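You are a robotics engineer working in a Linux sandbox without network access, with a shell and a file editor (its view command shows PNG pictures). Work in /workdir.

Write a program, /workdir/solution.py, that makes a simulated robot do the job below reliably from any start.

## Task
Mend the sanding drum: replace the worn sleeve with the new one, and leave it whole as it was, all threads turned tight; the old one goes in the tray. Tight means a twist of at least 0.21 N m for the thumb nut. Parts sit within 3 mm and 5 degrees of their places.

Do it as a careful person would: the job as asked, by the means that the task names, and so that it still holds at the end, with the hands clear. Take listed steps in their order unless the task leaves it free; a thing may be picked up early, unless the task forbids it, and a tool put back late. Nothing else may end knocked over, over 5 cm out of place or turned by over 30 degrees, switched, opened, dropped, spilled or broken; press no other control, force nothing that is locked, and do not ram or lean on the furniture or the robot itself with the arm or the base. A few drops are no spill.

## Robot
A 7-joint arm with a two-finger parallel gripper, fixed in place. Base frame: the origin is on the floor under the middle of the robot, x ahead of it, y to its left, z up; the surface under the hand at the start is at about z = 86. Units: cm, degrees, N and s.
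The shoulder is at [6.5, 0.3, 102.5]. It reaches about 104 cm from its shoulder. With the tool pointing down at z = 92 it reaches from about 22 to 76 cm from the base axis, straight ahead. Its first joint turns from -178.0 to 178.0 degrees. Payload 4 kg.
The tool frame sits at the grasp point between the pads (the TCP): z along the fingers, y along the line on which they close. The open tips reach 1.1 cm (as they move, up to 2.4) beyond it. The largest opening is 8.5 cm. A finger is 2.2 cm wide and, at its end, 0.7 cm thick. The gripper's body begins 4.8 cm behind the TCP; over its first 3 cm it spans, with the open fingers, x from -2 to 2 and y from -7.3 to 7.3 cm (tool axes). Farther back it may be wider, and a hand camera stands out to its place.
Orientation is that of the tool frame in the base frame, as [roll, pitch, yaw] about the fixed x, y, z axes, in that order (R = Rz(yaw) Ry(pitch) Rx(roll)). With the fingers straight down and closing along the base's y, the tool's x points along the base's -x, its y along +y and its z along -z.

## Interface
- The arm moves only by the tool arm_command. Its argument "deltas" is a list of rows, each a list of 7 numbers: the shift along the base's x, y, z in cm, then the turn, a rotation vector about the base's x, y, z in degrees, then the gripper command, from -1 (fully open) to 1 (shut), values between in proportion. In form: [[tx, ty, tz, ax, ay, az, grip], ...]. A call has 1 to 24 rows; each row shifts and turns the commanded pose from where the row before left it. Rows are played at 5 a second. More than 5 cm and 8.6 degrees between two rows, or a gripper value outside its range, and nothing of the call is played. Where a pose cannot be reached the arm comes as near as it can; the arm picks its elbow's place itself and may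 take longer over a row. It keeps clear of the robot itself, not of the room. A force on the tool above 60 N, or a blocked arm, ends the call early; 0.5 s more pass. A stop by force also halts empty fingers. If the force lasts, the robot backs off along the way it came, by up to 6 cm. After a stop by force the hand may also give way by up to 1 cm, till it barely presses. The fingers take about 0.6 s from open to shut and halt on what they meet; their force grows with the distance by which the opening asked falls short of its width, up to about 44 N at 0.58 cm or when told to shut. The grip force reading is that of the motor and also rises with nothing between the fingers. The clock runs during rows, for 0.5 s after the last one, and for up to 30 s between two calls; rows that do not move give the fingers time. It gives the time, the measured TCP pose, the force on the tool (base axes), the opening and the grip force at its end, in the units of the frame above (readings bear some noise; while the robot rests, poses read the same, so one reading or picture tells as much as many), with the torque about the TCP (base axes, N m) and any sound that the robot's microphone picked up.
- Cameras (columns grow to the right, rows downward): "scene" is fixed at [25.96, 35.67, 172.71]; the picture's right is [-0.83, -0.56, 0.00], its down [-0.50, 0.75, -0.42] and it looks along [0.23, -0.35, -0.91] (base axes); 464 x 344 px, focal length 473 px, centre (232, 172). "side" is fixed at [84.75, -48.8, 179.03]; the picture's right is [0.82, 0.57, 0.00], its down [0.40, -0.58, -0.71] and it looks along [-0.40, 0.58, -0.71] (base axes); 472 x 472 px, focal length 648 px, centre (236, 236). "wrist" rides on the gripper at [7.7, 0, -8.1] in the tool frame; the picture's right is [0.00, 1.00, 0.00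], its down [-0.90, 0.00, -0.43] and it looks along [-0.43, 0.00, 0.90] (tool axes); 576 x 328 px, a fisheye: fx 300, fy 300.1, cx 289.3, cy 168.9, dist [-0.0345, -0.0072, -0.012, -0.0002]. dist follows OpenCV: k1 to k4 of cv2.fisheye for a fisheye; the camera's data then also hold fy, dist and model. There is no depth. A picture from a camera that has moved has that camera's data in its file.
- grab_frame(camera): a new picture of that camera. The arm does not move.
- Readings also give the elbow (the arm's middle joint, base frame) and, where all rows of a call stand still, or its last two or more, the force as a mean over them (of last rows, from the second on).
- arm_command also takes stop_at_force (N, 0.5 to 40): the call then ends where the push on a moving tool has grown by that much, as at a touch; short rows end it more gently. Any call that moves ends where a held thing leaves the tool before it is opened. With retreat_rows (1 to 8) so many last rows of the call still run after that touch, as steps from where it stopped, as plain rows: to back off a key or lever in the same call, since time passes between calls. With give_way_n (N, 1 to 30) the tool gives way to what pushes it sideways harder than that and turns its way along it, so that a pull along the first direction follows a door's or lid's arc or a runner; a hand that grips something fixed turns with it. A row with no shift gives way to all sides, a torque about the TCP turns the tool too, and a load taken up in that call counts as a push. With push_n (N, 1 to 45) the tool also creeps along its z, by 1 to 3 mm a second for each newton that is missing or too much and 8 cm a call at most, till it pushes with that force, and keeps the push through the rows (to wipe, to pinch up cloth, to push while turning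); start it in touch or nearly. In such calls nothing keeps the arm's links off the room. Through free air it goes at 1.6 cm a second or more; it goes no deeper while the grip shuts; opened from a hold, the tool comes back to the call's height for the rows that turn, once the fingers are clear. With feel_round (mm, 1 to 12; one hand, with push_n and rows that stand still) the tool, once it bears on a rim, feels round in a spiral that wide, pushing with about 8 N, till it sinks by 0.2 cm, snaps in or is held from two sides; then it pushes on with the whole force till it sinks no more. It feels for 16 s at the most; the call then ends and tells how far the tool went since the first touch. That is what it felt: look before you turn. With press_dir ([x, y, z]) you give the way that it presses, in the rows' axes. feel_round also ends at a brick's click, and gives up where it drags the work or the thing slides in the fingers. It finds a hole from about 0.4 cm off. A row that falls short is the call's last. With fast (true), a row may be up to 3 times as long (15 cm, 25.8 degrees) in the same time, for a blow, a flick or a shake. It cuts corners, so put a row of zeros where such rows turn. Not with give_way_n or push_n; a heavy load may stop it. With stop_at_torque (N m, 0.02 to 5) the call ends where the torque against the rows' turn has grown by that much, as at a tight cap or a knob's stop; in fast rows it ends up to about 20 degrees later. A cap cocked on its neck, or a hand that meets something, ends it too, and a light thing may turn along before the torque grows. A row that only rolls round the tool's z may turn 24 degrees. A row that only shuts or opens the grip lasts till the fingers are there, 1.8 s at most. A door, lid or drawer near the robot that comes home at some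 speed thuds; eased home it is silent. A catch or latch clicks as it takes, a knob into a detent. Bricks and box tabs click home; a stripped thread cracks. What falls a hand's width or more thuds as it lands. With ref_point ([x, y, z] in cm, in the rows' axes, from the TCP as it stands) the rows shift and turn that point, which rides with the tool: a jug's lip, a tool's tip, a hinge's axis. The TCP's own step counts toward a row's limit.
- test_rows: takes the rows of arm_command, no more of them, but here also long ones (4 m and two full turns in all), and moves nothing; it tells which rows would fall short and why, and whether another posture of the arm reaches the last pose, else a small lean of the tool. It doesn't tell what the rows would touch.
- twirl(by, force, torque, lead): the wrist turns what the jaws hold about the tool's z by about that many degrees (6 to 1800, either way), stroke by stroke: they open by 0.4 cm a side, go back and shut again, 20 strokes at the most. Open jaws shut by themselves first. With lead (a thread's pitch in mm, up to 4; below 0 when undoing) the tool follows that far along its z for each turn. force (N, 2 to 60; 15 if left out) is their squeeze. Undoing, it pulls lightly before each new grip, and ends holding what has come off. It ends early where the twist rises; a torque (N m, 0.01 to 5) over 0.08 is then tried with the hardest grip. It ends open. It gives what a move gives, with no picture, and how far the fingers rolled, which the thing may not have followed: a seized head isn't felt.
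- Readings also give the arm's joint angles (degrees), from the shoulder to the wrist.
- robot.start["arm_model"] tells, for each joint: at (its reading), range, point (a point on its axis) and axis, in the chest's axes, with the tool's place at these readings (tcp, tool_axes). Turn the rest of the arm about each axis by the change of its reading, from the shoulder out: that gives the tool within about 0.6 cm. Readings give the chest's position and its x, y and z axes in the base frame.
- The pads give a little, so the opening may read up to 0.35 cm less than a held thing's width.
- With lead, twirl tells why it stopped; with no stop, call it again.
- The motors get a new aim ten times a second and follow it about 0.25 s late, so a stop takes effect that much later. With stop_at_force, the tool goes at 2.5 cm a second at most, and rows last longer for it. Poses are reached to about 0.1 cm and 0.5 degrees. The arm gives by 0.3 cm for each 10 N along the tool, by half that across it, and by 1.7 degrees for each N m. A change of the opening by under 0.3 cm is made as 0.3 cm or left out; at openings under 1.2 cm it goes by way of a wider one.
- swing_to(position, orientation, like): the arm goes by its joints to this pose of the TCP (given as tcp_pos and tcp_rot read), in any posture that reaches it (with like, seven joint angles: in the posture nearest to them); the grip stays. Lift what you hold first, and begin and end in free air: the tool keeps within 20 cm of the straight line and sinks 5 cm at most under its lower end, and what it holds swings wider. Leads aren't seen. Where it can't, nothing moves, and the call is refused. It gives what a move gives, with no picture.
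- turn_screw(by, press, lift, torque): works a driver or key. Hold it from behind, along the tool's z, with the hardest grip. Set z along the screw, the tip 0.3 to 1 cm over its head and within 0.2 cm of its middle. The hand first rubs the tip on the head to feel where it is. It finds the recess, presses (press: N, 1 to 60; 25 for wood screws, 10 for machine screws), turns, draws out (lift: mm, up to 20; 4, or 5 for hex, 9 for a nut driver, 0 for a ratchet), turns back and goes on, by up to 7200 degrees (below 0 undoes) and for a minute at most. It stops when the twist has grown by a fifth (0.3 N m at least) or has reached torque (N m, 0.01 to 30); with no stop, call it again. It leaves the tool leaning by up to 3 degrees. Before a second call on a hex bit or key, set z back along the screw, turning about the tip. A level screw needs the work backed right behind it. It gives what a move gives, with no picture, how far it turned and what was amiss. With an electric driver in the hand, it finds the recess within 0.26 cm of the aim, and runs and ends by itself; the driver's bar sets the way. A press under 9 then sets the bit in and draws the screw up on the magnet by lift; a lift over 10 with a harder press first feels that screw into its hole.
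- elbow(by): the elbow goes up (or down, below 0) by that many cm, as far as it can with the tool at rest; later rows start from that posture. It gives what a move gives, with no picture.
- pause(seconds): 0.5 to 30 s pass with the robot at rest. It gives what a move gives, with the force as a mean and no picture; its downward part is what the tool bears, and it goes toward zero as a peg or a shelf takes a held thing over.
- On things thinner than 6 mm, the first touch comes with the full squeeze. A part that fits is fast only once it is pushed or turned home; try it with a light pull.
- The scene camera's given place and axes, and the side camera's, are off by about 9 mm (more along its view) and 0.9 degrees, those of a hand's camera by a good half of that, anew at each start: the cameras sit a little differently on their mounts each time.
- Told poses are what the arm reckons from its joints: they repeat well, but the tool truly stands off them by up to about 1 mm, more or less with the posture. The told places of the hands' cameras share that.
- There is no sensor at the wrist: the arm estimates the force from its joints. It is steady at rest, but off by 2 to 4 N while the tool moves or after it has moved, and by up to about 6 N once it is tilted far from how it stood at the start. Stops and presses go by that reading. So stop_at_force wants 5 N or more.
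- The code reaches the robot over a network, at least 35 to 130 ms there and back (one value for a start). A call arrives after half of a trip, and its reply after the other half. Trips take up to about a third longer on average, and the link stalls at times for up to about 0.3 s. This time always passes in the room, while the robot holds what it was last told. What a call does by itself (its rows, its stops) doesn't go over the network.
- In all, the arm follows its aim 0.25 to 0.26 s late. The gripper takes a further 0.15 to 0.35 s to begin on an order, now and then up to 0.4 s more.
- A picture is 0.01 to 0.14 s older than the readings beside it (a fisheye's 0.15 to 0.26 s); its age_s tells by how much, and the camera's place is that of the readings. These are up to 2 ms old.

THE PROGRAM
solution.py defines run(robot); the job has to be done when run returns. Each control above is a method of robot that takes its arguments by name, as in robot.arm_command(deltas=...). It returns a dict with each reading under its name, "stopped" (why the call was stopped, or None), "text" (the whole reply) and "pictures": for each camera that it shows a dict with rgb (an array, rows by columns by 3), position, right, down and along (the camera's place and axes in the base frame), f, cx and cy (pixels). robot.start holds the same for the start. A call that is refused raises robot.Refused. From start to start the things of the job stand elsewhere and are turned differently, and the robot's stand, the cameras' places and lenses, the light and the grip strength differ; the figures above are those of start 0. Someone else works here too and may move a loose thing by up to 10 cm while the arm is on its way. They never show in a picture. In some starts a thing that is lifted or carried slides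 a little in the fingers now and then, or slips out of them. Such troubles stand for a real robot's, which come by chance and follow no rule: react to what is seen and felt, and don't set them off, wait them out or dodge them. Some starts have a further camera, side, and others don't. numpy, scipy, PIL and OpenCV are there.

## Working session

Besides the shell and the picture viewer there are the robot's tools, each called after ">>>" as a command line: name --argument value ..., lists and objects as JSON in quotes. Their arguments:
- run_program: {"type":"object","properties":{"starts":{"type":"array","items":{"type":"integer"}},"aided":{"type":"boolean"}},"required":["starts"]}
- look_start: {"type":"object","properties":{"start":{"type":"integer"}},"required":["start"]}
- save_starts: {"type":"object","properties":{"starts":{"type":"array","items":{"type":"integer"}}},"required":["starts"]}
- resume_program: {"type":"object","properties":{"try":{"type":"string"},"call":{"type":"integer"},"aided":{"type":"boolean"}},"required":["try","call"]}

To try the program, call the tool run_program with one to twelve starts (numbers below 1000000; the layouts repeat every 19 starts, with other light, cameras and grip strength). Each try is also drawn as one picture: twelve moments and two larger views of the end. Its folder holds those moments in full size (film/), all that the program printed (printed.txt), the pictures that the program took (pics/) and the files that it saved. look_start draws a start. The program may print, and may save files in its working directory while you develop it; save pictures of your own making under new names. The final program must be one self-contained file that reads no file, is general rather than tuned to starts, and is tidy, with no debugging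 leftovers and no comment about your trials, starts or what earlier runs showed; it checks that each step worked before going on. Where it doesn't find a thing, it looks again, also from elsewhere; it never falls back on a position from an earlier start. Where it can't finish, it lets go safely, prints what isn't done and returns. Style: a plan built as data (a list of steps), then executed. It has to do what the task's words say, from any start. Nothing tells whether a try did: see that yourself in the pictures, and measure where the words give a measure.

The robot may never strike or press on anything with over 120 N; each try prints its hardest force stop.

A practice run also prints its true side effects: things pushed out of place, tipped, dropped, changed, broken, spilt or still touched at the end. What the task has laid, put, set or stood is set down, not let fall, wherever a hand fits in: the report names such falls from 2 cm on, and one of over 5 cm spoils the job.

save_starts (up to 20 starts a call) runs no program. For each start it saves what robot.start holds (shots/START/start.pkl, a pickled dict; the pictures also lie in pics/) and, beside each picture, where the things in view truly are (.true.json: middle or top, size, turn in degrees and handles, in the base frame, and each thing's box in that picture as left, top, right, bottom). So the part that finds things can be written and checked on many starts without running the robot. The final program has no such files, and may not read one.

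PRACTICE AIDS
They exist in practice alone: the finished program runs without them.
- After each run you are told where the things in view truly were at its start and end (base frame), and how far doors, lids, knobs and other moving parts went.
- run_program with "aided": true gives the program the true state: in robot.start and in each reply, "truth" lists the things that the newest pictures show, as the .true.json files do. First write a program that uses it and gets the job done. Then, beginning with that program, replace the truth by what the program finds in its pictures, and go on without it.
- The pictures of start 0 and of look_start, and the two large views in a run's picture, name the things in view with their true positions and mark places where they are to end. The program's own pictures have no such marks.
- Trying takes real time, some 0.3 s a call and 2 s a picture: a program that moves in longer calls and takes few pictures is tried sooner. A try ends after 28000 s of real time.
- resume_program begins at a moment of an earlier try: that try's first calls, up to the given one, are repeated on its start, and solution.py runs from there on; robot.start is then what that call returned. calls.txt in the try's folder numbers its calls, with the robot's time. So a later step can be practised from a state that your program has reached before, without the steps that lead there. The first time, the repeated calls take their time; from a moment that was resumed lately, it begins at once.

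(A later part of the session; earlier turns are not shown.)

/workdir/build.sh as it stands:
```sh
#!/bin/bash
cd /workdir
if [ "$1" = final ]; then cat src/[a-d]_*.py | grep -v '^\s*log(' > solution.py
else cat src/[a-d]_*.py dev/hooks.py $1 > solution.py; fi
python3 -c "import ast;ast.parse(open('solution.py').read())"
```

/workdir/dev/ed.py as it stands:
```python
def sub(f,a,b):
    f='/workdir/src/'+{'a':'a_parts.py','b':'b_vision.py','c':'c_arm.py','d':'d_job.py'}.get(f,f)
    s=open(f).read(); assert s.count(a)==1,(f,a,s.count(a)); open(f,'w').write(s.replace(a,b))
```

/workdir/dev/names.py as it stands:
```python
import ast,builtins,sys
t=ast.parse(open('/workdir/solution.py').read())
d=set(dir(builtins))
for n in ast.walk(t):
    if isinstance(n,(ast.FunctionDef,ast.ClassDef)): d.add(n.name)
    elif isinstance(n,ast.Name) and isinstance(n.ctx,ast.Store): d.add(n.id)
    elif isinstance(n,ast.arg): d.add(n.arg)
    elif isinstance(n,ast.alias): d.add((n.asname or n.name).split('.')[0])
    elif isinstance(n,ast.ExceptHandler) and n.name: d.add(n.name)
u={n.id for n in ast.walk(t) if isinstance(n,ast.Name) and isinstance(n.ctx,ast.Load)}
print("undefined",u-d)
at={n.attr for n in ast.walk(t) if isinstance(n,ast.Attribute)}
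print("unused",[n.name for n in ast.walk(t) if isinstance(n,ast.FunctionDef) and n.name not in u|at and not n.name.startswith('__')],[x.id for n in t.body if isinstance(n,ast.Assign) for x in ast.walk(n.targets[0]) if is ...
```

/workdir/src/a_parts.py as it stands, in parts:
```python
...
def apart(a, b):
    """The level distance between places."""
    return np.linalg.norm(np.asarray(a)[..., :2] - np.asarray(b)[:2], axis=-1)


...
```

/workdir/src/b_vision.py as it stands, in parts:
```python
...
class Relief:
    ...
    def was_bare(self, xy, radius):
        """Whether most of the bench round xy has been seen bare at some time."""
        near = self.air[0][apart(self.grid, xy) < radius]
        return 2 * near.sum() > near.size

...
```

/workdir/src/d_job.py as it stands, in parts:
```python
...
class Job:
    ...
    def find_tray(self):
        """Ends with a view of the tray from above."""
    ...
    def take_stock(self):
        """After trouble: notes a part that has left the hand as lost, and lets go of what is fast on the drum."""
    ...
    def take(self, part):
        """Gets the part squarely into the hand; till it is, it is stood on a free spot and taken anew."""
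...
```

```bash
cd /workdir; cat src/b_vision.py; cat dev/bench.py
```

```text
# ---------------------------------------------------------------------------------------- seeing

# Ranges of hue, saturation and log brightness, each taken against the grey of the bench.
COLOURS = {
    "red": ((-20, 32), (0.25, 9), (-9, 9)),
    "brass": ((57, 115), (0.1, 9), (-9, 9)),
    "yellow": ((66, 100), (0.27, 9), (-1.2, 9)),
    "blue": ((170, 270), (0.14, 9), (-9, 9)),
    "mottled": ((12, 90), (0.025, 0.5), (-9, -0.12)),
    "steel": ((-60, 300), (0, 0.22), (-1.3, 9)),
}
GLOSSY = ("brass", "steel")  # these may also glare white


class View:
    """One picture of the hand's fisheye camera.

    `mount` corrects the camera's told place and axes; `fingers` are points on each finger, which hide the bench.
    """

    def __init__(self, picture, mount, fingers):
        self.picture = picture
        self.rgb = picture["rgb"].astype(np.float32)
        self.focal = np.array([picture["f"], picture.get("fy", picture["f"])])
        self.middle = np.array([picture["cx"], picture["cy"]])
        self.lens = [*np.asarray(picture["dist"])[::-1], 1.0]
        self.remount(mount)
        self.open = np.ones(self.rgb.shape[:2], np.uint8)
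        for finger in fingers:
            cv2.fillConvexPoly(self.open, cv2.convexHull(self.project(finger).astype(np.int32)), 0)
        smooth = cv2.GaussianBlur(self.rgb, (0, 0), 0.8)
        self.log = np.log(smooth + 8)
        dx, dy = (cv2.Sobel(self.log, cv2.CV_32F, *d, scale=1 / 8) for d in ((1, 0), (0, 1)))
        self.slope = np.sqrt((dx * dx + dy * dy).mean(2))
        twice = ((dx + 1j * dy) ** 2).mean(2) / (self.slope ** 2 + 0.012 ** 2)
        self.grain = np.dstack([twice.real, twice.imag]).astype(np.float32)
        tint = self.log[..., [0, 2]] - self.log[..., [1]]
        grey = (np.linalg.norm(tint, axis=2) < 0.3) & (smooth.min(2) > 90)
        if grey.sum() < 500:
            grey = smooth.min(2) >= np.median(smooth.min(2))
        self.tint = tint - np.median(tint[grey], axis=0)
        self.light = self.log[..., 1] - np.median(self.log[..., 1][grey])
        self.washed = ndimage.minimum_filter(smooth.min(2), 3) > 243  # too bright to show anything
        self.masks = {}

    def remount(self, mount):
        told = np.column_stack([self.picture[k] for k in ("right", "down", "along")])
        self.eye = np.asarray(self.picture["position"]) + told @ mount[:3]
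        self.axes = told @ Rotation.from_rotvec(mount[3:], degrees=True).as_matrix()

    def project(self, points):
        q = (points - self.eye) @ self.axes
        off = np.hypot(q[..., 0], q[..., 1]) + 1e-9
        angle = np.minimum(np.arctan2(off, q[..., 2]), 1.25)
        bent = angle * np.polyval(self.lens, angle * angle)
        return q[..., :2] * (bent / off)[..., None] * self.focal + self.middle

    def ground(self, pixels, z):
        """Where the rays of these pixels meet the level z."""
        m = (np.asarray(pixels, float) - self.middle) / self.focal
        angles = np.linspace(0, 1.25, 500)
        angle = np.interp(np.linalg.norm(m, axis=-1), angles * np.polyval(self.lens, angles ** 2), angles)
        ray = np.concatenate([unit(m) * np.sin(angle)[..., None], np.cos(angle)[..., None]], -1) @ self.axes.T
        return self.eye + ray * ((z - self.eye[2]) / np.minimum(ray[..., 2], -0.05))[..., None]

    def inside(self, pixels):
        size = np.array(self.rgb.shape[1::-1])
        lit = np.linalg.norm((pixels - self.middle) / self.focal, axis=-1) < 0.92
        return lit & np.all((pixels > 2) & (pixels < size - 3), axis=-1)

    def read(self, image, pixels, smooth=cv2.INTER_LINEAR):
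        """The image's values at these pixels, zero outside it."""
        flat = pixels.reshape(-1, 2).astype(np.float32)
        rows = np.resize(flat, (len(flat) // 1000 + 1, 1000, 2))
        values = cv2.remap(np.asarray(image, np.float32), rows, None, smooth)
        return values.reshape(-1, *image.shape[2:])[:len(flat)].reshape(pixels.shape[:-1] + image.shape[2:])

    def shows(self, colour):
        """Which pixels have this colour, with the light's cast taken out."""
        if colour not in self.masks:
            red, blue = self.tint[..., 0], self.tint[..., 1]
            measures = (np.degrees(np.arctan2(-blue, red)) + 60) % 360 - 60, np.hypot(red, blue), self.light
            mask = np.all([(m >= low) & (m <= high) for m, (low, high) in zip(measures, COLOURS[colour])], axis=0)
            if colour in GLOSSY:
                mask |= (self.rgb.min(2) > 200) & ((self.light > 0.12) | (self.rgb.max(2) > 245))
            if colour == "mottled":
                detail = abs(self.light - cv2.GaussianBlur(self.light, (0, 0), 1.5))
                mask |= (measures[1] < 0.06) & (self.light < -0.05)
                mask &= cv2.GaussianBlur(np.minimum(detail, 0.03), (0, 0), 2.5) > 0.011
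            self.masks[colour] = (mask & self.open).astype(np.float32)
        return self.masks[colour]


def circle(pose, radius, level, count):
    """Points round a part's axis, with the outward direction at each."""
    first = unit(np.cross(pose.axis, [0.0, 1.0, 0.0] if abs(pose.axis[2]) > 0.5 else UP))
    turn = np.linspace(0, 2 * np.pi, count, endpoint=False)[:, None]
    out = np.cos(turn) * first + np.sin(turn) * np.cross(pose.axis, first)
    return pose.foot + level * pose.axis + radius * out, out


def hidden(part, pose, points, eye):
    """Which points the part itself hides from the eye."""
    steps = np.arange(0.08, 2 * part.radius + part.height / 2, 0.1)[:, None]
    path = points[:, None] - pose.foot + steps * unit(eye - points)[:, None]
    level = path @ pose.axis
    off = np.linalg.norm(path - level[..., None] * pose.axis, axis=2)
    return np.any([(off < r - 0.02) & (off > part.bore + 0.02) & (level > low + 0.02) & (level < high - 0.02)
                   for r, low, high in part.tiers], axis=(0, 2))


def outline(part, pose, eye):
    """The part's edges as seen from the eye: points, and the direction of the edge at each."""
    facing = (eye - pose.foot) @ pose.axis > part.height / 2
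    rims = [(r, level) for r, low, high in part.tiers for level in (low, high)]
    points, along = [], []
    for radius, level in rims + [(part.bore, part.height if facing else 0.0)]:
        rim, out = circle(pose, radius, level, 60 if radius > 0.5 else 40)
        if part.bore < radius < part.radius and abs(unit(eye - pose.foot) @ pose.axis) > 0.7:
            shows = (out * (eye - rim)).sum(1) > 0  # a boss's far edge is lost against the face behind it
            rim, out = rim[shows], out[shows]
        points.append(rim)
        along.append(np.cross(pose.axis, out))
    sideways = eye - pose.foot - ((eye - pose.foot) @ pose.axis) * pose.axis
    for radius, low, high in part.tiers:
        cos = radius / np.linalg.norm(sideways)
        if cos < 0.8 and high - low > 1:
            levels = np.arange(low + 0.3, high - 0.2, 0.25)[:, None]
            for sin in np.array([-1, 1]) * np.sqrt(1 - cos * cos):
                out = cos * unit(sideways) + sin * np.cross(pose.axis, unit(sideways))
                points.append(pose.foot + radius * out + levels * pose.axis)
                along.append(np.tile(pose.axis, (len(levels), 1)))
    points, along = np.vstack(points), np.vstack(along)
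    seen = ~hidden(part, pose, points, eye)
    return points[seen], along[seen]


def across(view, points, along):
    """The points' pixels, and the direction across the edge at each."""
    pixels = view.project(points)
    run = unit(view.project(points + 0.02 * along) - pixels)
    return pixels, run[..., ::-1] * [1, -1]


def edge_match(view, pixels, normals):
    """For each pixel: 1 where the picture has an edge that runs as expected, about 0 on plain ground."""
    twice = np.stack([normals[..., 0] ** 2 - normals[..., 1] ** 2, 2 * normals[..., 0] * normals[..., 1]], -1)
    return (view.read(view.grain, pixels) * twice).sum(-1)


def trace(view, points, along, reach):
    """Looks across each expected edge for the real one. Gives which were found, where, and the normals."""
    pixels, normals = across(view, points, along)
    steps = np.arange(-reach - 1.5, reach + 1.6, 0.25)
    lines = view.read(view.rgb, pixels[:, None] + steps[:, None] * normals[:, None], cv2.INTER_CUBIC)
    rise = np.linalg.norm(ndimage.gaussian_filter1d(lines, 3, axis=1, order=1, mode="nearest"), axis=2)
    before, here, after = rise[:, :-2], rise[:, 1:-1], rise[:, 2:]
    steps = steps[1:-1]
    crests = here * (here > before) * (here >= after) * (abs(steps) <= reach) * np.exp(-1.5 * (steps / reach) ** 2)
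    best = (np.arange(len(pixels)), crests.argmax(1))
    bend = np.minimum(before[best] - 2 * here[best] + after[best], -1e-9)
    shift = steps[best[1]] + 0.125 * (before[best] - after[best]) / bend
    pixels = pixels + shift[:, None] * normals
    found = (crests[best] > 0.4) & view.inside(pixels) & (view.read(view.washed, pixels) < 0.5)
    return found, pixels[found], normals[found]


def fit(view, part, pose, shifts, turns=(), reaches=(4, 2.5, 1.5, 1.5)):
    """Moves the pose along `shifts` and about `turns` till the part's edges lie on the picture's."""
    shifts, turns = np.reshape(shifts, (-1, 3)), np.reshape(turns, (-1, 3))
    for reach in reaches:
        points, along = outline(part, pose, view.eye)
        found, pixels, normals = trace(view, points, along, reach)
        if found.sum() < 15:
            break
        pivot = pose.foot + part.height * pose.axis

        def moved(x, these):
            return Rotation.from_rotvec(x[len(shifts):] @ turns).apply(these - pivot) + pivot + x[:len(shifts)] @ shifts

        def misfit(x):
            return np.append(((view.project(moved(x, points[found])) - pixels) * normals).sum(1), 0.5 * x)

        x = least_squares(misfit, np.zeros(len(shifts) + len(turns)), loss="cauchy", f_scale=reach / 4).x
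        foot, top = moved(x, np.array([pose.foot, pose.foot + pose.axis]))
        pose = Pose(foot, top - foot)
    return pose


def skin(part, pose, eye, hollow):
    """Points on the part's surface that the eye sees."""
    rings = [(r, low + share * (high - low)) for r, low, high in part.tiers for share in (0.3, 0.7)]
    if part.bore < 1:
        rings += [(r, level) for outer, *levels in part.tiers for r in (0.65, outer - 0.2) for level in levels]
    elif hollow:
        rings += [(part.bore, level) for _, level in rings]
    points = np.vstack([circle(pose, r, level, 24)[0] for r, level in rings])
    return points[~hidden(part, pose, points, eye)]


def edge_likeness(view, part, pose, hollow=True):
    """How well the picture's edges agree with the part in this pose: up to 1."""
    points, along = outline(part, pose, view.eye)
    pixels, normals = across(view, points, along)
    if len(pixels) < 20 or view.inside(pixels).mean() < 0.8:
        return 0.0
    match, weight = edge_match(view, pixels, normals), 1 - 0.75 * view.read(view.washed, pixels)
    off = np.linalg.norm(np.cross(points - pose.foot, pose.axis), axis=1)

    def mean(chosen):
        return np.average(match[chosen], weights=weight[chosen])

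    outer = mean(off > part.bore + 0.01)
    radii = [r for r, _, _ in part.tiers]
    if abs(pose.axis[2]) > 0.9 and (hollow or part.bore > 1):
        radii.append(part.bore)
    rims = [mean(on) for on in (abs(off - r) < 0.01 for r in radii) if on.sum() > 20]
    return (outer + min(outer, *rims)) / 2 if rims else outer


def likeness(view, part, pose, hollow=True):
    """The likeness of its edges, but 0 if the colour is wrong."""
    coloured = view.shows(part.colour)
    surface = view.project(skin(part, pose, view.eye, hollow))
    in_sight = view.read(view.open, surface).sum()
    if in_sight < max(10, len(surface) / 2) or view.read(coloured, surface).sum() < 0.55 * in_sight:
        return 0.0
    facing = Pose(part.middle(pose), unit(view.eye - pose.foot))
    around = circle(facing, np.hypot(part.radius, part.height / 2) + 0.3, 0, 36)[0]
    if part is COLLAR and view.read(coloured, view.project(around)).mean() > 0.6:
        return 0.0
    return edge_likeness(view, part, pose, hollow)


def level_grid(centre, reach, step, z):
    line = np.arange(-reach, reach + step / 2, step)
    x, y = np.meshgrid(centre[0] + line, centre[1] + line, indexing="ij")
    return np.dstack([x, y, np.full_like(x, z)])


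def peaks(score, grid, least, count):
    """The places of the highest peaks of a score on a grid."""
    cells = np.argwhere((score == ndimage.maximum_filter(score, 9)) & (score > least))
    return [grid[i, j, :2] for i, j in sorted(cells, key=lambda cell: -score[tuple(cell)])[:count]]


def ring_places(view, rings, centre, reach, count):
    """The places near `centre` that look most like level circles (radius, z) about one upright axis."""
    step = 0.1
    total = 0
    for radius, z in rings:
        border = round(radius / step) + 3
        grid = level_grid(centre, round(reach / step) * step + border * step, step, z)
        flat = cv2.GaussianBlur(view.read(view.log, view.project(grid)), (0, 0), 0.7)
        dx, dy = (cv2.Sobel(flat, cv2.CV_32F, *d, scale=1 / 8) for d in ((1, 0), (0, 1)))
        twice = ((dx + 1j * dy) ** 2).mean(2) / ((dx * dx + dy * dy).mean(2) + 0.015 ** 2)
        offsets = np.arange(-border, border + 1)
        spoke = offsets[None, :] + 1j * offsets[:, None]
        weight = np.exp(-0.5 * ((abs(spoke) - radius / step) / 0.8) ** 2)
        kernel = weight / weight.sum() * np.exp(2j * np.angle(spoke))
        score = cv2.filter2D(twice.real, -1, kernel.real) + cv2.filter2D(twice.imag, -1, kernel.imag)
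        inner = np.s_[border:-border, border:-border]
        total = total + score[inner] * view.inside(view.project(grid[inner]))
    return peaks(total, grid[inner], 0.15 * len(rings), count)


def patch_places(view, part, floor, centre, reach, count):
    """The places near `centre` where a patch of the part's colour and size stands out."""
    step, size = 0.2, np.sqrt(part.radius * (part.radius + 2 * part.height / np.pi) / 2)
    grid = level_grid(centre, reach + 3 * size, step, floor + min(part.radius, part.height))
    pixels = view.project(grid)
    flat = view.read(view.shows(part.colour), pixels) * view.inside(pixels)
    score = ndimage.gaussian_filter(flat, 0.6 * size / step) - ndimage.gaussian_filter(flat, 1.6 * size / step)
    return peaks(score * (apart(grid, centre) < reach + size), grid, 0.18, count)


def tilted_near(view, part, xy, floor, tilt):
    """The two poses at this tilt near xy whose edges agree best with the picture, as (match, pose)."""
    shifts = level_grid((0, 0), 0.49 * part.radius, 0.07 * part.radius, 0).reshape(-1, 1, 3)
    found = []
    for heading in range(0, 180 if part.plain and tilt == 90 else 360, 15):
        pose = part.resting(xy, floor, tilt, heading)
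        points, along = outline(part, pose, view.eye)
        pixels, normals = across(view, points[::2], along[::2])
        steps = view.project(pose.foot + shifts) - view.project(pose.foot)
        scores = edge_match(view, pixels + steps, normals).mean(1)
        found.append((scores.max(), Pose(pose.foot + shifts[scores.argmax(), 0], pose.axis)))
    return sorted(found, key=lambda f: -f[0])[:2]


def rests_near(view, part, floor, centre, reach, tilts):
    """The poses on this floor near `centre` that are most like the part at these tilts, as (score, pose)."""
    count = 6 if reach > 3 else 2
    radius, low, high = max(part.tiers)
    flat = []
    for tilt in {0, 180} & set(tilts):
        rings = [(radius, floor + (part.height - low if tilt else high)), (part.bore, floor + part.height)]
        flat += [part.resting(xy, floor, tilt) for xy in ring_places(view, rings, centre, reach, count)]
    tilted = []
    for tilt in set(tilts) - {0, 180}:
        if part.colour == "steel":
            places = [part.middle(pose) for pose in flat if pose.stands][:count // 2]
        else:
            places = patch_places(view, part, floor, centre, reach, count // 2) + [centre[:2]] * (reach < 3)
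        tilted += [found for xy in places for found in tilted_near(view, part, xy, floor, tilt)]
    tilted = [pose for _, pose in sorted(tilted, key=lambda f: -f[0])[:2 * count]]
    poses = [fit(view, part, start, LEVEL, reaches=(2.5, 1.5, 1.5)) for start in flat]
    poses += [fit(view, part, start, LEVEL, [UP]) for start in tilted]
    return [(likeness(view, part, pose) - 0.04 * (5 < pose.tilt < 175), pose) for pose in poses]


def likeliest(found, least):
    return max((f for f in found if f[0] > least), key=lambda f: f[0], default=None)


def spot(view, part, floor, centre, reach, tilts=(0,)):
    """The part resting on this floor near `centre` at one of these tilts, as (score, pose), or None."""
    return likeliest(rests_near(view, part, floor, centre, reach, tilts), 0.4)


def spot_roughly(view, part, floor, centre, reach):
    """Like `spot`, for a camera that may be nearer or farther than it is told; the pose is the apparent one."""
    starts = [found for off in np.arange(-2.4, 2.5, 0.6)
              for found in rests_near(view, part, floor + off, centre, reach, (0,))]
    poses = [fit(view, part, pose, np.eye(3)) for _, pose in sorted(starts, key=lambda f: -f[0])[:3]]
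    return likeliest([(likeness(view, part, pose), pose) for pose in poses], 0.4)


def fitted_freely(view, part, starts):
    """The best of these (score, pose), each fitted anew at any height and tilt."""
    best = [start for _, start in sorted(starts, key=lambda f: -f[0])[:6]]
    poses = [fit(view, part, start, np.eye(3), circle(start, 1, 0, 4)[1][:2]) for start in best]
    return [(likeness(view, part, pose) - 0.08, pose) for pose in poses]


def propped_near(view, part, centre, reach):
    """The poses near `centre` that are most like the part leaning on or lying on top of something."""
    starts = rests_near(view, part, BENCH, centre, reach, part.rests + part.leans)
    for floor in (BENCH + 1.4, BLOCK_TOP):
        starts += rests_near(view, part, floor, centre, reach, {0, 180} & set(part.rests))
    return [(score, pose) for score, pose in fitted_freely(view, part, starts)
            if BENCH - 0.05 * np.linalg.norm(view.eye - pose.foot) < part.lowest(pose) < BLOCK_TOP + 1.5]


def caught_on_spindle(view, part, axis):
    """The poses that are most like a sleeve that hangs over the spindle without having gone onto the drum."""
    starts = [found for tilt in (0, 15, 30, 45)
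              for found in rests_near(view, part, DRUM_TOP - tilt / 15, axis, 2.5, (tilt,))]
    return [(score, pose) for score, pose in fitted_freely(view, part, starts)
            if np.linalg.norm(part.middle(pose) - [*axis, DRUM_TOP + 2]) < part.radius]


def calibrate(views, poses):
    """From views of the seated nut all round: the camera's true mounting, and the drum's axis."""
    top = NUT.seat + NUT.height
    rims = []
    for view, pose in zip(views, poses):
        for index, radius in enumerate((NUT.radius, NUT.bore)):
            points, out = circle(pose, radius, NUT.height, 60)
            rims.append((view, index, trace(view, points, np.cross(UP, out), 2.5)[1]))

    def misfit(x):
        for view in views:
            view.remount(x[:6])
        gaps = [np.linalg.norm(view.ground(pixels, top)[:, :2] - x[6:8], axis=1) - x[8 + index]
                for view, index, pixels in rims]
        return np.concatenate([*gaps, 0.1 * x[:6]])

    guess = [0] * 6 + [*np.mean([pose.foot[:2] for pose in poses], axis=0), NUT.radius, NUT.bore]
    x = least_squares(misfit, guess, loss="soft_l1", f_scale=0.03).x
    return x[:6], x[6:8], np.median(abs(misfit(x)))


def bare_bench(view, centre):
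    """Which pixels show bare bench: plain grey ground that is joined to the ground round `centre`.

    Also which show a wide white stretch cut off from it: the floor, which other views may not tell from the bench.
    """
    plain = (ndimage.maximum_filter(view.slope, 3) < 0.035) & (np.linalg.norm(view.tint, axis=2) < 0.17)
    plain = plain & (view.light > -1.0) & view.open
    drum = np.vstack([circle(upright(centre, z), PLATE.radius + 0.4, 0, 24)[0] for z in (BENCH, DRUM_TOP + 1.5)])
    cv2.fillConvexPoly(plain, cv2.convexHull(view.project(drum).astype(np.int32)), 0)
    patches, count = ndimage.label(plain)
    ring = view.project(np.vstack([circle(upright(centre, BENCH), r, 0, 90)[0] for r in (8, 10, 12, 14)]))
    hits = view.read(patches, ring[view.inside(ring)], cv2.INTER_NEAREST).astype(int)
    keep = np.bincount(hits, minlength=count + 1) >= 12
    white = np.bincount(patches[view.washed], minlength=count + 1) > patches.size / 10
    keep[0] = white[0] = False
    return ndimage.binary_dilation(keep[patches], iterations=2), (white & ~keep & keep.any())[patches]


class Relief:
    """The most that anything on the bench can be high: a ray that reaches bare bench passed through air."""
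    STEP, REACH = 0.5, 42.0
    LEVELS = np.array([0, 0.8, 1.6, 2.4, 3.2, 4, 5, 6, 7, 8, 10, 12, 14, 17])

    def __init__(self, centre):
        self.centre = np.array(centre[:2])
        self.grid = level_grid(centre, self.REACH, self.STEP, BENCH)
        self.air = np.zeros((len(self.LEVELS), *self.grid.shape[:2]), bool)
        self.bare = self.air[0]  # where the newest picture shows bare bench
        self.times_bare = np.zeros(self.bare.shape, int)
        self.floor = np.zeros_like(self.bare)

    def add(self, view):
        bare, floor = bare_bench(view, self.centre)
        layers = [view.project(self.grid + level * UP) for level in self.LEVELS]
        air = np.array([view.inside(pixels) & (view.read(bare, pixels) > 0.99) for pixels in layers])
        self.air, self.bare = self.air | air, air[0]
        self.times_bare += self.bare
        self.floor |= view.read(floor, layers[0]) > 0.5

    def was_bare(self, xy, radius):
        """Whether most of the bench round xy has been seen bare at some time."""
        near = self.air[0][apart(self.grid, xy) < radius]
        return 2 * near.sum() > near.size

    def off_bench(self):
        """Where the bench has ended, as far as it has been seen."""
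        patches, _ = ndimage.label(ndimage.binary_opening(self.times_bare > 2, iterations=2))
        top = np.argwhere(patches == np.bincount(patches.ravel())[1:].argmax() + 1)[:, ::-1].astype(np.int32)
        hull = cv2.fillConvexPoly(np.zeros(patches.shape, np.uint8), cv2.convexHull(top), 1)
        return ~ndimage.binary_erosion(hull, iterations=2) | ndimage.binary_dilation(self.floor, iterations=6)

    def heights(self):
        """Things stand on the bench, so each ends under the lowest air above its place."""
        return BENCH + np.where(self.air.any(0), self.LEVELS[self.air.argmax(0)], self.LEVELS[-1])

    def overhung(self):
        """Where something may hang over the bench, since no ray has passed through the air up there."""
        return (np.maximum.accumulate(self.air) & ~self.air)[(self.LEVELS > 7) & (self.LEVELS < 15)].any(0)


def spot_tray(view, centre, reach):
    """The yellow tray near `centre`, or None."""
    step = 0.15
    grid = level_grid(centre, reach + TRAY_SIDE, step, TRAY_RIM - 0.3)
    pixels = view.project(grid)
    yellow = (view.read(view.shows("yellow"), pixels) > 0.5) & view.inside(pixels)
    patches, count = ndimage.label(ndimage.binary_opening(ndimage.binary_closing(yellow, iterations=1)))
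    for label in np.flatnonzero(np.bincount(patches.ravel())[1:] * step ** 2 > 25) + 1:
        cells = np.argwhere(patches == label).astype(np.float32)
        middle, sides, heading = cv2.minAreaRect(cells)
        filled = cv2.contourArea(cv2.convexHull(cells)) / (sides[0] * sides[1])
        if filled > 0.88 and np.all(abs(np.array(sides) * step - TRAY_SIDE - 0.3) < 1.2):
            return Tray(grid[0, 0, :2] + np.array(middle) * step, heading)
    return None


from lib import *
from multiprocessing import Pool
def cases():
    out=[]
    for d in sorted(glob.glob('/workdir/runs/01[789]_*')+glob.glob('/workdir/runs/02[4-9]_*')):
        run=d.split('/')[-1]
        try: T=truths3(run); R=readings(run); pm=picmap(run)
        except Exception: continue
        if mount_of(run)[1] is None: continue
        seen={}
        for n in pm:
            if n not in R or R[n][3]>2: continue
            for k,(c,t,y) in T.get(n,{}).items():
                if 20<t<165 and 86<c[2]<89.6:
                    v=None; near=R[n][0][2]<100 and apart(R[n][0],c)<4; far=R[n][0][2]>104 and apart(R[n][0],c)<16
                    key=(k,tuple(c.round()),near)
                    if (near or far) and key not in seen:
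                        seen[key]=1; out.append((run,n,k,c,t,near))
    return out
def one(a):
    run,n,k,c,t,near=a; part=KEY[k]; v=P(run,n)
    if not v.inside(v.project(c)) or v.read(v.open,v.project(c)[None])[0]<.5: return None
    low=c[2]-part.middle(part.resting(c,0,t))[2]; floor=TRAY_FLOOR if 86.25<low<86.8 else BENCH
    t0=time.time(); xy=c+[.4,-.3,0] if near else c+[4,3,0]; reach=1.5 if near else 22
    f=rests_near(v,part,floor,xy,reach,part.rests)
    if not likeliest(f,.72): f+=propped_near(v,part,xy,reach)
    s,p=max(f,key=lambda f:f[0]) if f else (0,None)
    ok=p is not None and apart(part.middle(p),c)<(.5 if near else 1.2) and min(abs(p.tilt-t),abs(180-p.tilt-t) if part.plain else 99)<15
    return round(float(s),2),bool(ok),time.time()-t0
if __name__=='__main__':
    if not os.path.exists('cases.pkl'): pickle.dump(cases(),open('cases.pkl','wb'))
    C=[c for c in pickle.load(open('cases.pkl','rb')) if len(sys.argv)<2 or c[2] in sys.argv[1:]]
    R=Pool(2).map(one,C)
    for k in KEY:
        for near in (True,False):
            r=[(c,x) for c,x in zip(C,R) if x and c[2]==k and c[5]==near]
            if r: print(k,'near' if near else 'far',len(r),'good',sum(x[1] and x[0]>.6 for c,x in r),'mean %.2f'%np.mean([x[0] for c,x in r]),'t %.1f'%np.mean([x[2] for c,x in r]),'bad:',[f"{c[0][:3]}_{c[0][9:]}:{c[1]}({c[4]}) {x[0]}{'' if x[1] else '!'}" for c,x in r if not(x[1] and x[0]>.6)][:7])
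```

```bash
cd /workdir; cp -r src old/src_027; cd dev; cat > fix28.py <<'EOF'
from ed import sub
sub('d', '''        if self.held or part in self.fallen:
            self.find_tray()
            with suppress(Trouble):  # if it has fallen into the tray and can't be had, it may stay there
                self.take(part)
            self.take_stock()
''', '''        for _ in range(3 * bool(self.held or part in self.fallen)):
            self.find_tray()
            with suppress(Trouble):  # if it has fallen into the tray and can't be had, it may stay there
                self.take(part)
                break
            self.take_stock()
''')
sub('c', '''        return self.reply["gripper_force"] > 5
''', '''        return self.reply["gripper_force"] > 2
''')
sub('d', '''            if arm.grips and (fallen or abs(arm.gap - width) < 0.35):''', '''            if arm.reply["gripper_force"] > 5 and (fallen or abs(arm.gap - width) < 0.35):''')
sub('d', '''        return 0.15 * (not self.relief.was_bare(xy, part.radius + 1))
''', '''        return 0.15 * (not self.relief.was_bare(xy, part.radius + 1)) + 0.015 * max(apart(xy, self.axis) - 22, 0)
''')
EOF
python3 fix28.py; cd ..; grep -h "gripper_force" runs/027_*/calls.txt 2>/dev/null | head -3; ls runs/027_* -d; ls runs/$(ls runs | grep ^027 | head -1); cat dev/hooks.py; cat dev/ev.sh
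```

```text
runs/027_start27
runs/027_start43
runs/027_start44
runs/027_start45
runs/027_start47
runs/027_start48
runs/027_start49
runs/027_start50
runs/027_start51
runs/027_start52
calls.txt
film
film.png
log.txt
pics
printed.txt
solution.py


# ---- development only
import builtins, traceback, os
np.set_printoptions(suppress=True, precision=2, linewidth=200)
_f = None
LIMIT = 1100
def log(*a):
    global _f
    if _f is None: _f = open("log.txt", "w")
    builtins.print(*[round(float(x), 2) if isinstance(x, (float, np.floating)) else x for x in a], file=_f, flush=True)
def print(*a):
    log("PRINT", *a); builtins.print(*[str(x)[:150] for x in a])
class _Proxy:
    def __init__(s, r): s.r = r; s.start = r.start; s.Refused = r.Refused; s.n = 0; s.t = 0
    def __getattr__(s, name):
        def call(**kw):
            s.n += 1
            if s.t > LIMIT: raise SystemError("dev time limit")
            rep = getattr(s.r, name)(**kw)
            if name == "grab_frame":
                T = [f"{t['name'][:3]} {t['centre']} {t['tilt']}" + (f" y{t['yaw']:.0f}" if t['name'][0]=='t' or t['tilt']>20 else "") for t in rep.get("truth") or [] if t["name"] in [p.name for p in (NUT, COLLAR, PLATE, WORN, NEW)]]
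                log(f"  #{s.n} pic", *T)
            elif "tcp_pos" in rep:
                s.t = rep["t"]
                extra = rep["text"].split("chest axes")[1].split("\n", 1)[1:] or [""]
                log(f"  #{s.n}", name[:5], {k: v for k, v in kw.items() if k not in ("deltas", "like", "position", "orientation")} or "", "t", rep["t"], rep["tcp_pos"], rep["tcp_rot"], "F", rep["wrist_force"], "Tz", rep["ft_torque"][2], "gap", rep["finger_gap"], rep["gripper_force"], "j3/7", rep["joint angles"][2], rep["joint angles"][6], "el", rep["elbow"][2], ("OOR " if "out of reach" in rep["text"] else "") + extra[0].replace("\n", " | ").replace("the force on the tool changed by as much as was asked; the commanded pose now lies on the row's line, as far along as the tool got", "FORCE")[:260])
            return rep
        return call
def _trace(name):
    f = getattr(Job, name)
    def g(self, *a, **k):
        log(">", name, *[getattr(x, "name", "") for x in a], "wall", int(os.times()[4]) % 100000)
        r = f(self, *a, **k)
        if name == "find_drum": log("mount", self.arm.mount.round(4).tolist(), "axis", self.axis.round(3).tolist())
        return r
    setattr(Job, name, g); return f, g
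_m = dict(_trace(n) for n, v in list(vars(Job).items()) if callable(v) and n in ("find_drum", "survey", "set_aside", "put_in_tray", "put_on", "start_nut", "tighten", "locate", "run_down", "pick_up", "pull_off", "unscrew", "set_down", "thread_on", "stand_up", "turn_over", "give_up"))
PLAN = [(a, _m.get(s, s), *p) for a, s, *p in PLAN]
_run = run
def run(robot):
    try: _run(_Proxy(robot))
    except Exception:
        log(traceback.format_exc()); raise
#!/bin/bash
for d in /workdir/runs/$1_start${2:-*}; do echo "=== ${d##*/}"; awk '{ if (match($0,/^  #[0-9]+/)) n=substr($0,4,RLENGTH-3)+0; if ($0 ~ /^(DROP|RESULT|PRINT)/) print n": "$0 }' $d/log.txt | sed 's/; the commanded pose is now the measured one//; s/PRINT //; s/: the arm did not arrive (/: (/' | grep -v ": (the held thing left the tool)" | cut -c1-130 | uniq -f1 -c | sed 's/^ *1 //; s/^ *//' | head -${3:-16}; done
```

```bash
cd /workdir; cat runs/02[4-7]_*/log.txt | grep -o "gap [0-9.]* [0-9.]*" | awk '{f=$3; if (f<8) h[int(f*2)/2]++} END{for(k in h) print k, h[k]}' | sort -n; grep -H "gap [0-9.]* [1-4]\.[0-9]* " runs/02[4-7]_*/log.txt | sed 's/ \[[^]]*\] \[[^]]*\] F/ F/' | cut -c1-200 | awk -F: '{c[$1]++; if (c[$1]<4) print}' | head -50
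```

```text
0 6095
0.5 12
1.5 4
2 1
2.5 3
3 1
3.5 1
4.5 2
5 1
7.5 2
runs/026_start21/log.txt:  #182 arm_c  t 419.1 F [3.2, 2.3, 7.3] Tz -0.2 gap 5.17 3.1 j3/7 -58.3 80.4 el 131.5 
runs/026_start45/log.txt:  #425 arm_c {'stop_at_force': 12} t 1265.3 F [-1.5, 1.3, 4.9] Tz 0.06 gap 7.19 1.7 j3/7 42.2 -56.2 el 136.21 
runs/026_start45/log.txt:  #438 arm_c {'stop_at_force': 12} t 1308.2 F [-0.5, 1.3, 5.7] Tz -0.05 gap 7.48 2.2 j3/7 8.7 104.8 el 141.21 
runs/026_start45/log.txt:  #439 arm_c  t 1309.6 F [-0.2, 1.4, 5.9] Tz -0.07 gap 7.48 1.6 j3/7 8.6 105.1 el 141.1 
runs/027_start50/log.txt:  #194 arm_c  t 424.5 F [-0.7, -0.6, 1.4] Tz -0.06 gap 5.13 2.7 j3/7 -108.4 -37.6 el 132.2 
runs/027_start50/log.txt:  #196 arm_c  t 428.9 F [0.4, -1.0, -0.8] Tz -0.21 gap 4.67 4.7 j3/7 -107.4 -39.3 el 132.79 
runs/027_start50/log.txt:  #197 arm_c  t 431.6 F [-0.8, -0.6, -1.2] Tz -0.28 gap 4.67 4.6 j3/7 -99.3 -55.0 el 137.71 
```

```bash
cd /workdir/dev; cat > fix28b.py <<'EOF'
from ed import sub
sub('d', '''    def put_in_tray(self, part):
        for _ in range(3 * bool(self.held or part in self.fallen)):
            self.find_tray()
            with suppress(Trouble):  # if it has fallen into the tray and can't be had, it may stay there
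                self.take(part)
                break
            self.take_stock()
''', '''    def retrieve(self, part):
        """Takes the part if it can be had; one that has fallen into the tray and can't be had may stay there."""
        for _ in range(3):
            self.find_tray()
            with suppress(Trouble):
                self.take(part)
                return
            self.take_stock()

    def put_in_tray(self, part):
        if self.held or part in self.fallen:
            self.retrieve(part)
''')
sub('c', '''        return self.reply["gripper_force"] > 2
''', '''        return self.grip_force > 2
''')
sub('c', '''        self.gap = reply["finger_gap"]
''', '''        self.gap, self.grip_force = reply["finger_gap"], reply["gripper_force"]
''')
sub('d', '''arm.reply["gripper_force"] > 5''', '''arm.grip_force > 5''')
EOF
python3 fix28b.py; cd ..; ./build.sh final; python3 dev/names.py; grep -n "log(\|print(\|open(" solution.py; awk 'length>120' solution.py; wc -l solution.py
```

```text
undefined set()
unused [] []
177:        self.log = np.log(smooth + 8)
1597:            print(f"{aim}: {trouble}")
1607:            print("Not done: " + "; ".join(aim for aim, *_ in PLAN[index:]))
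1609:    print("The drum is mended.")
1609 solution.py
```

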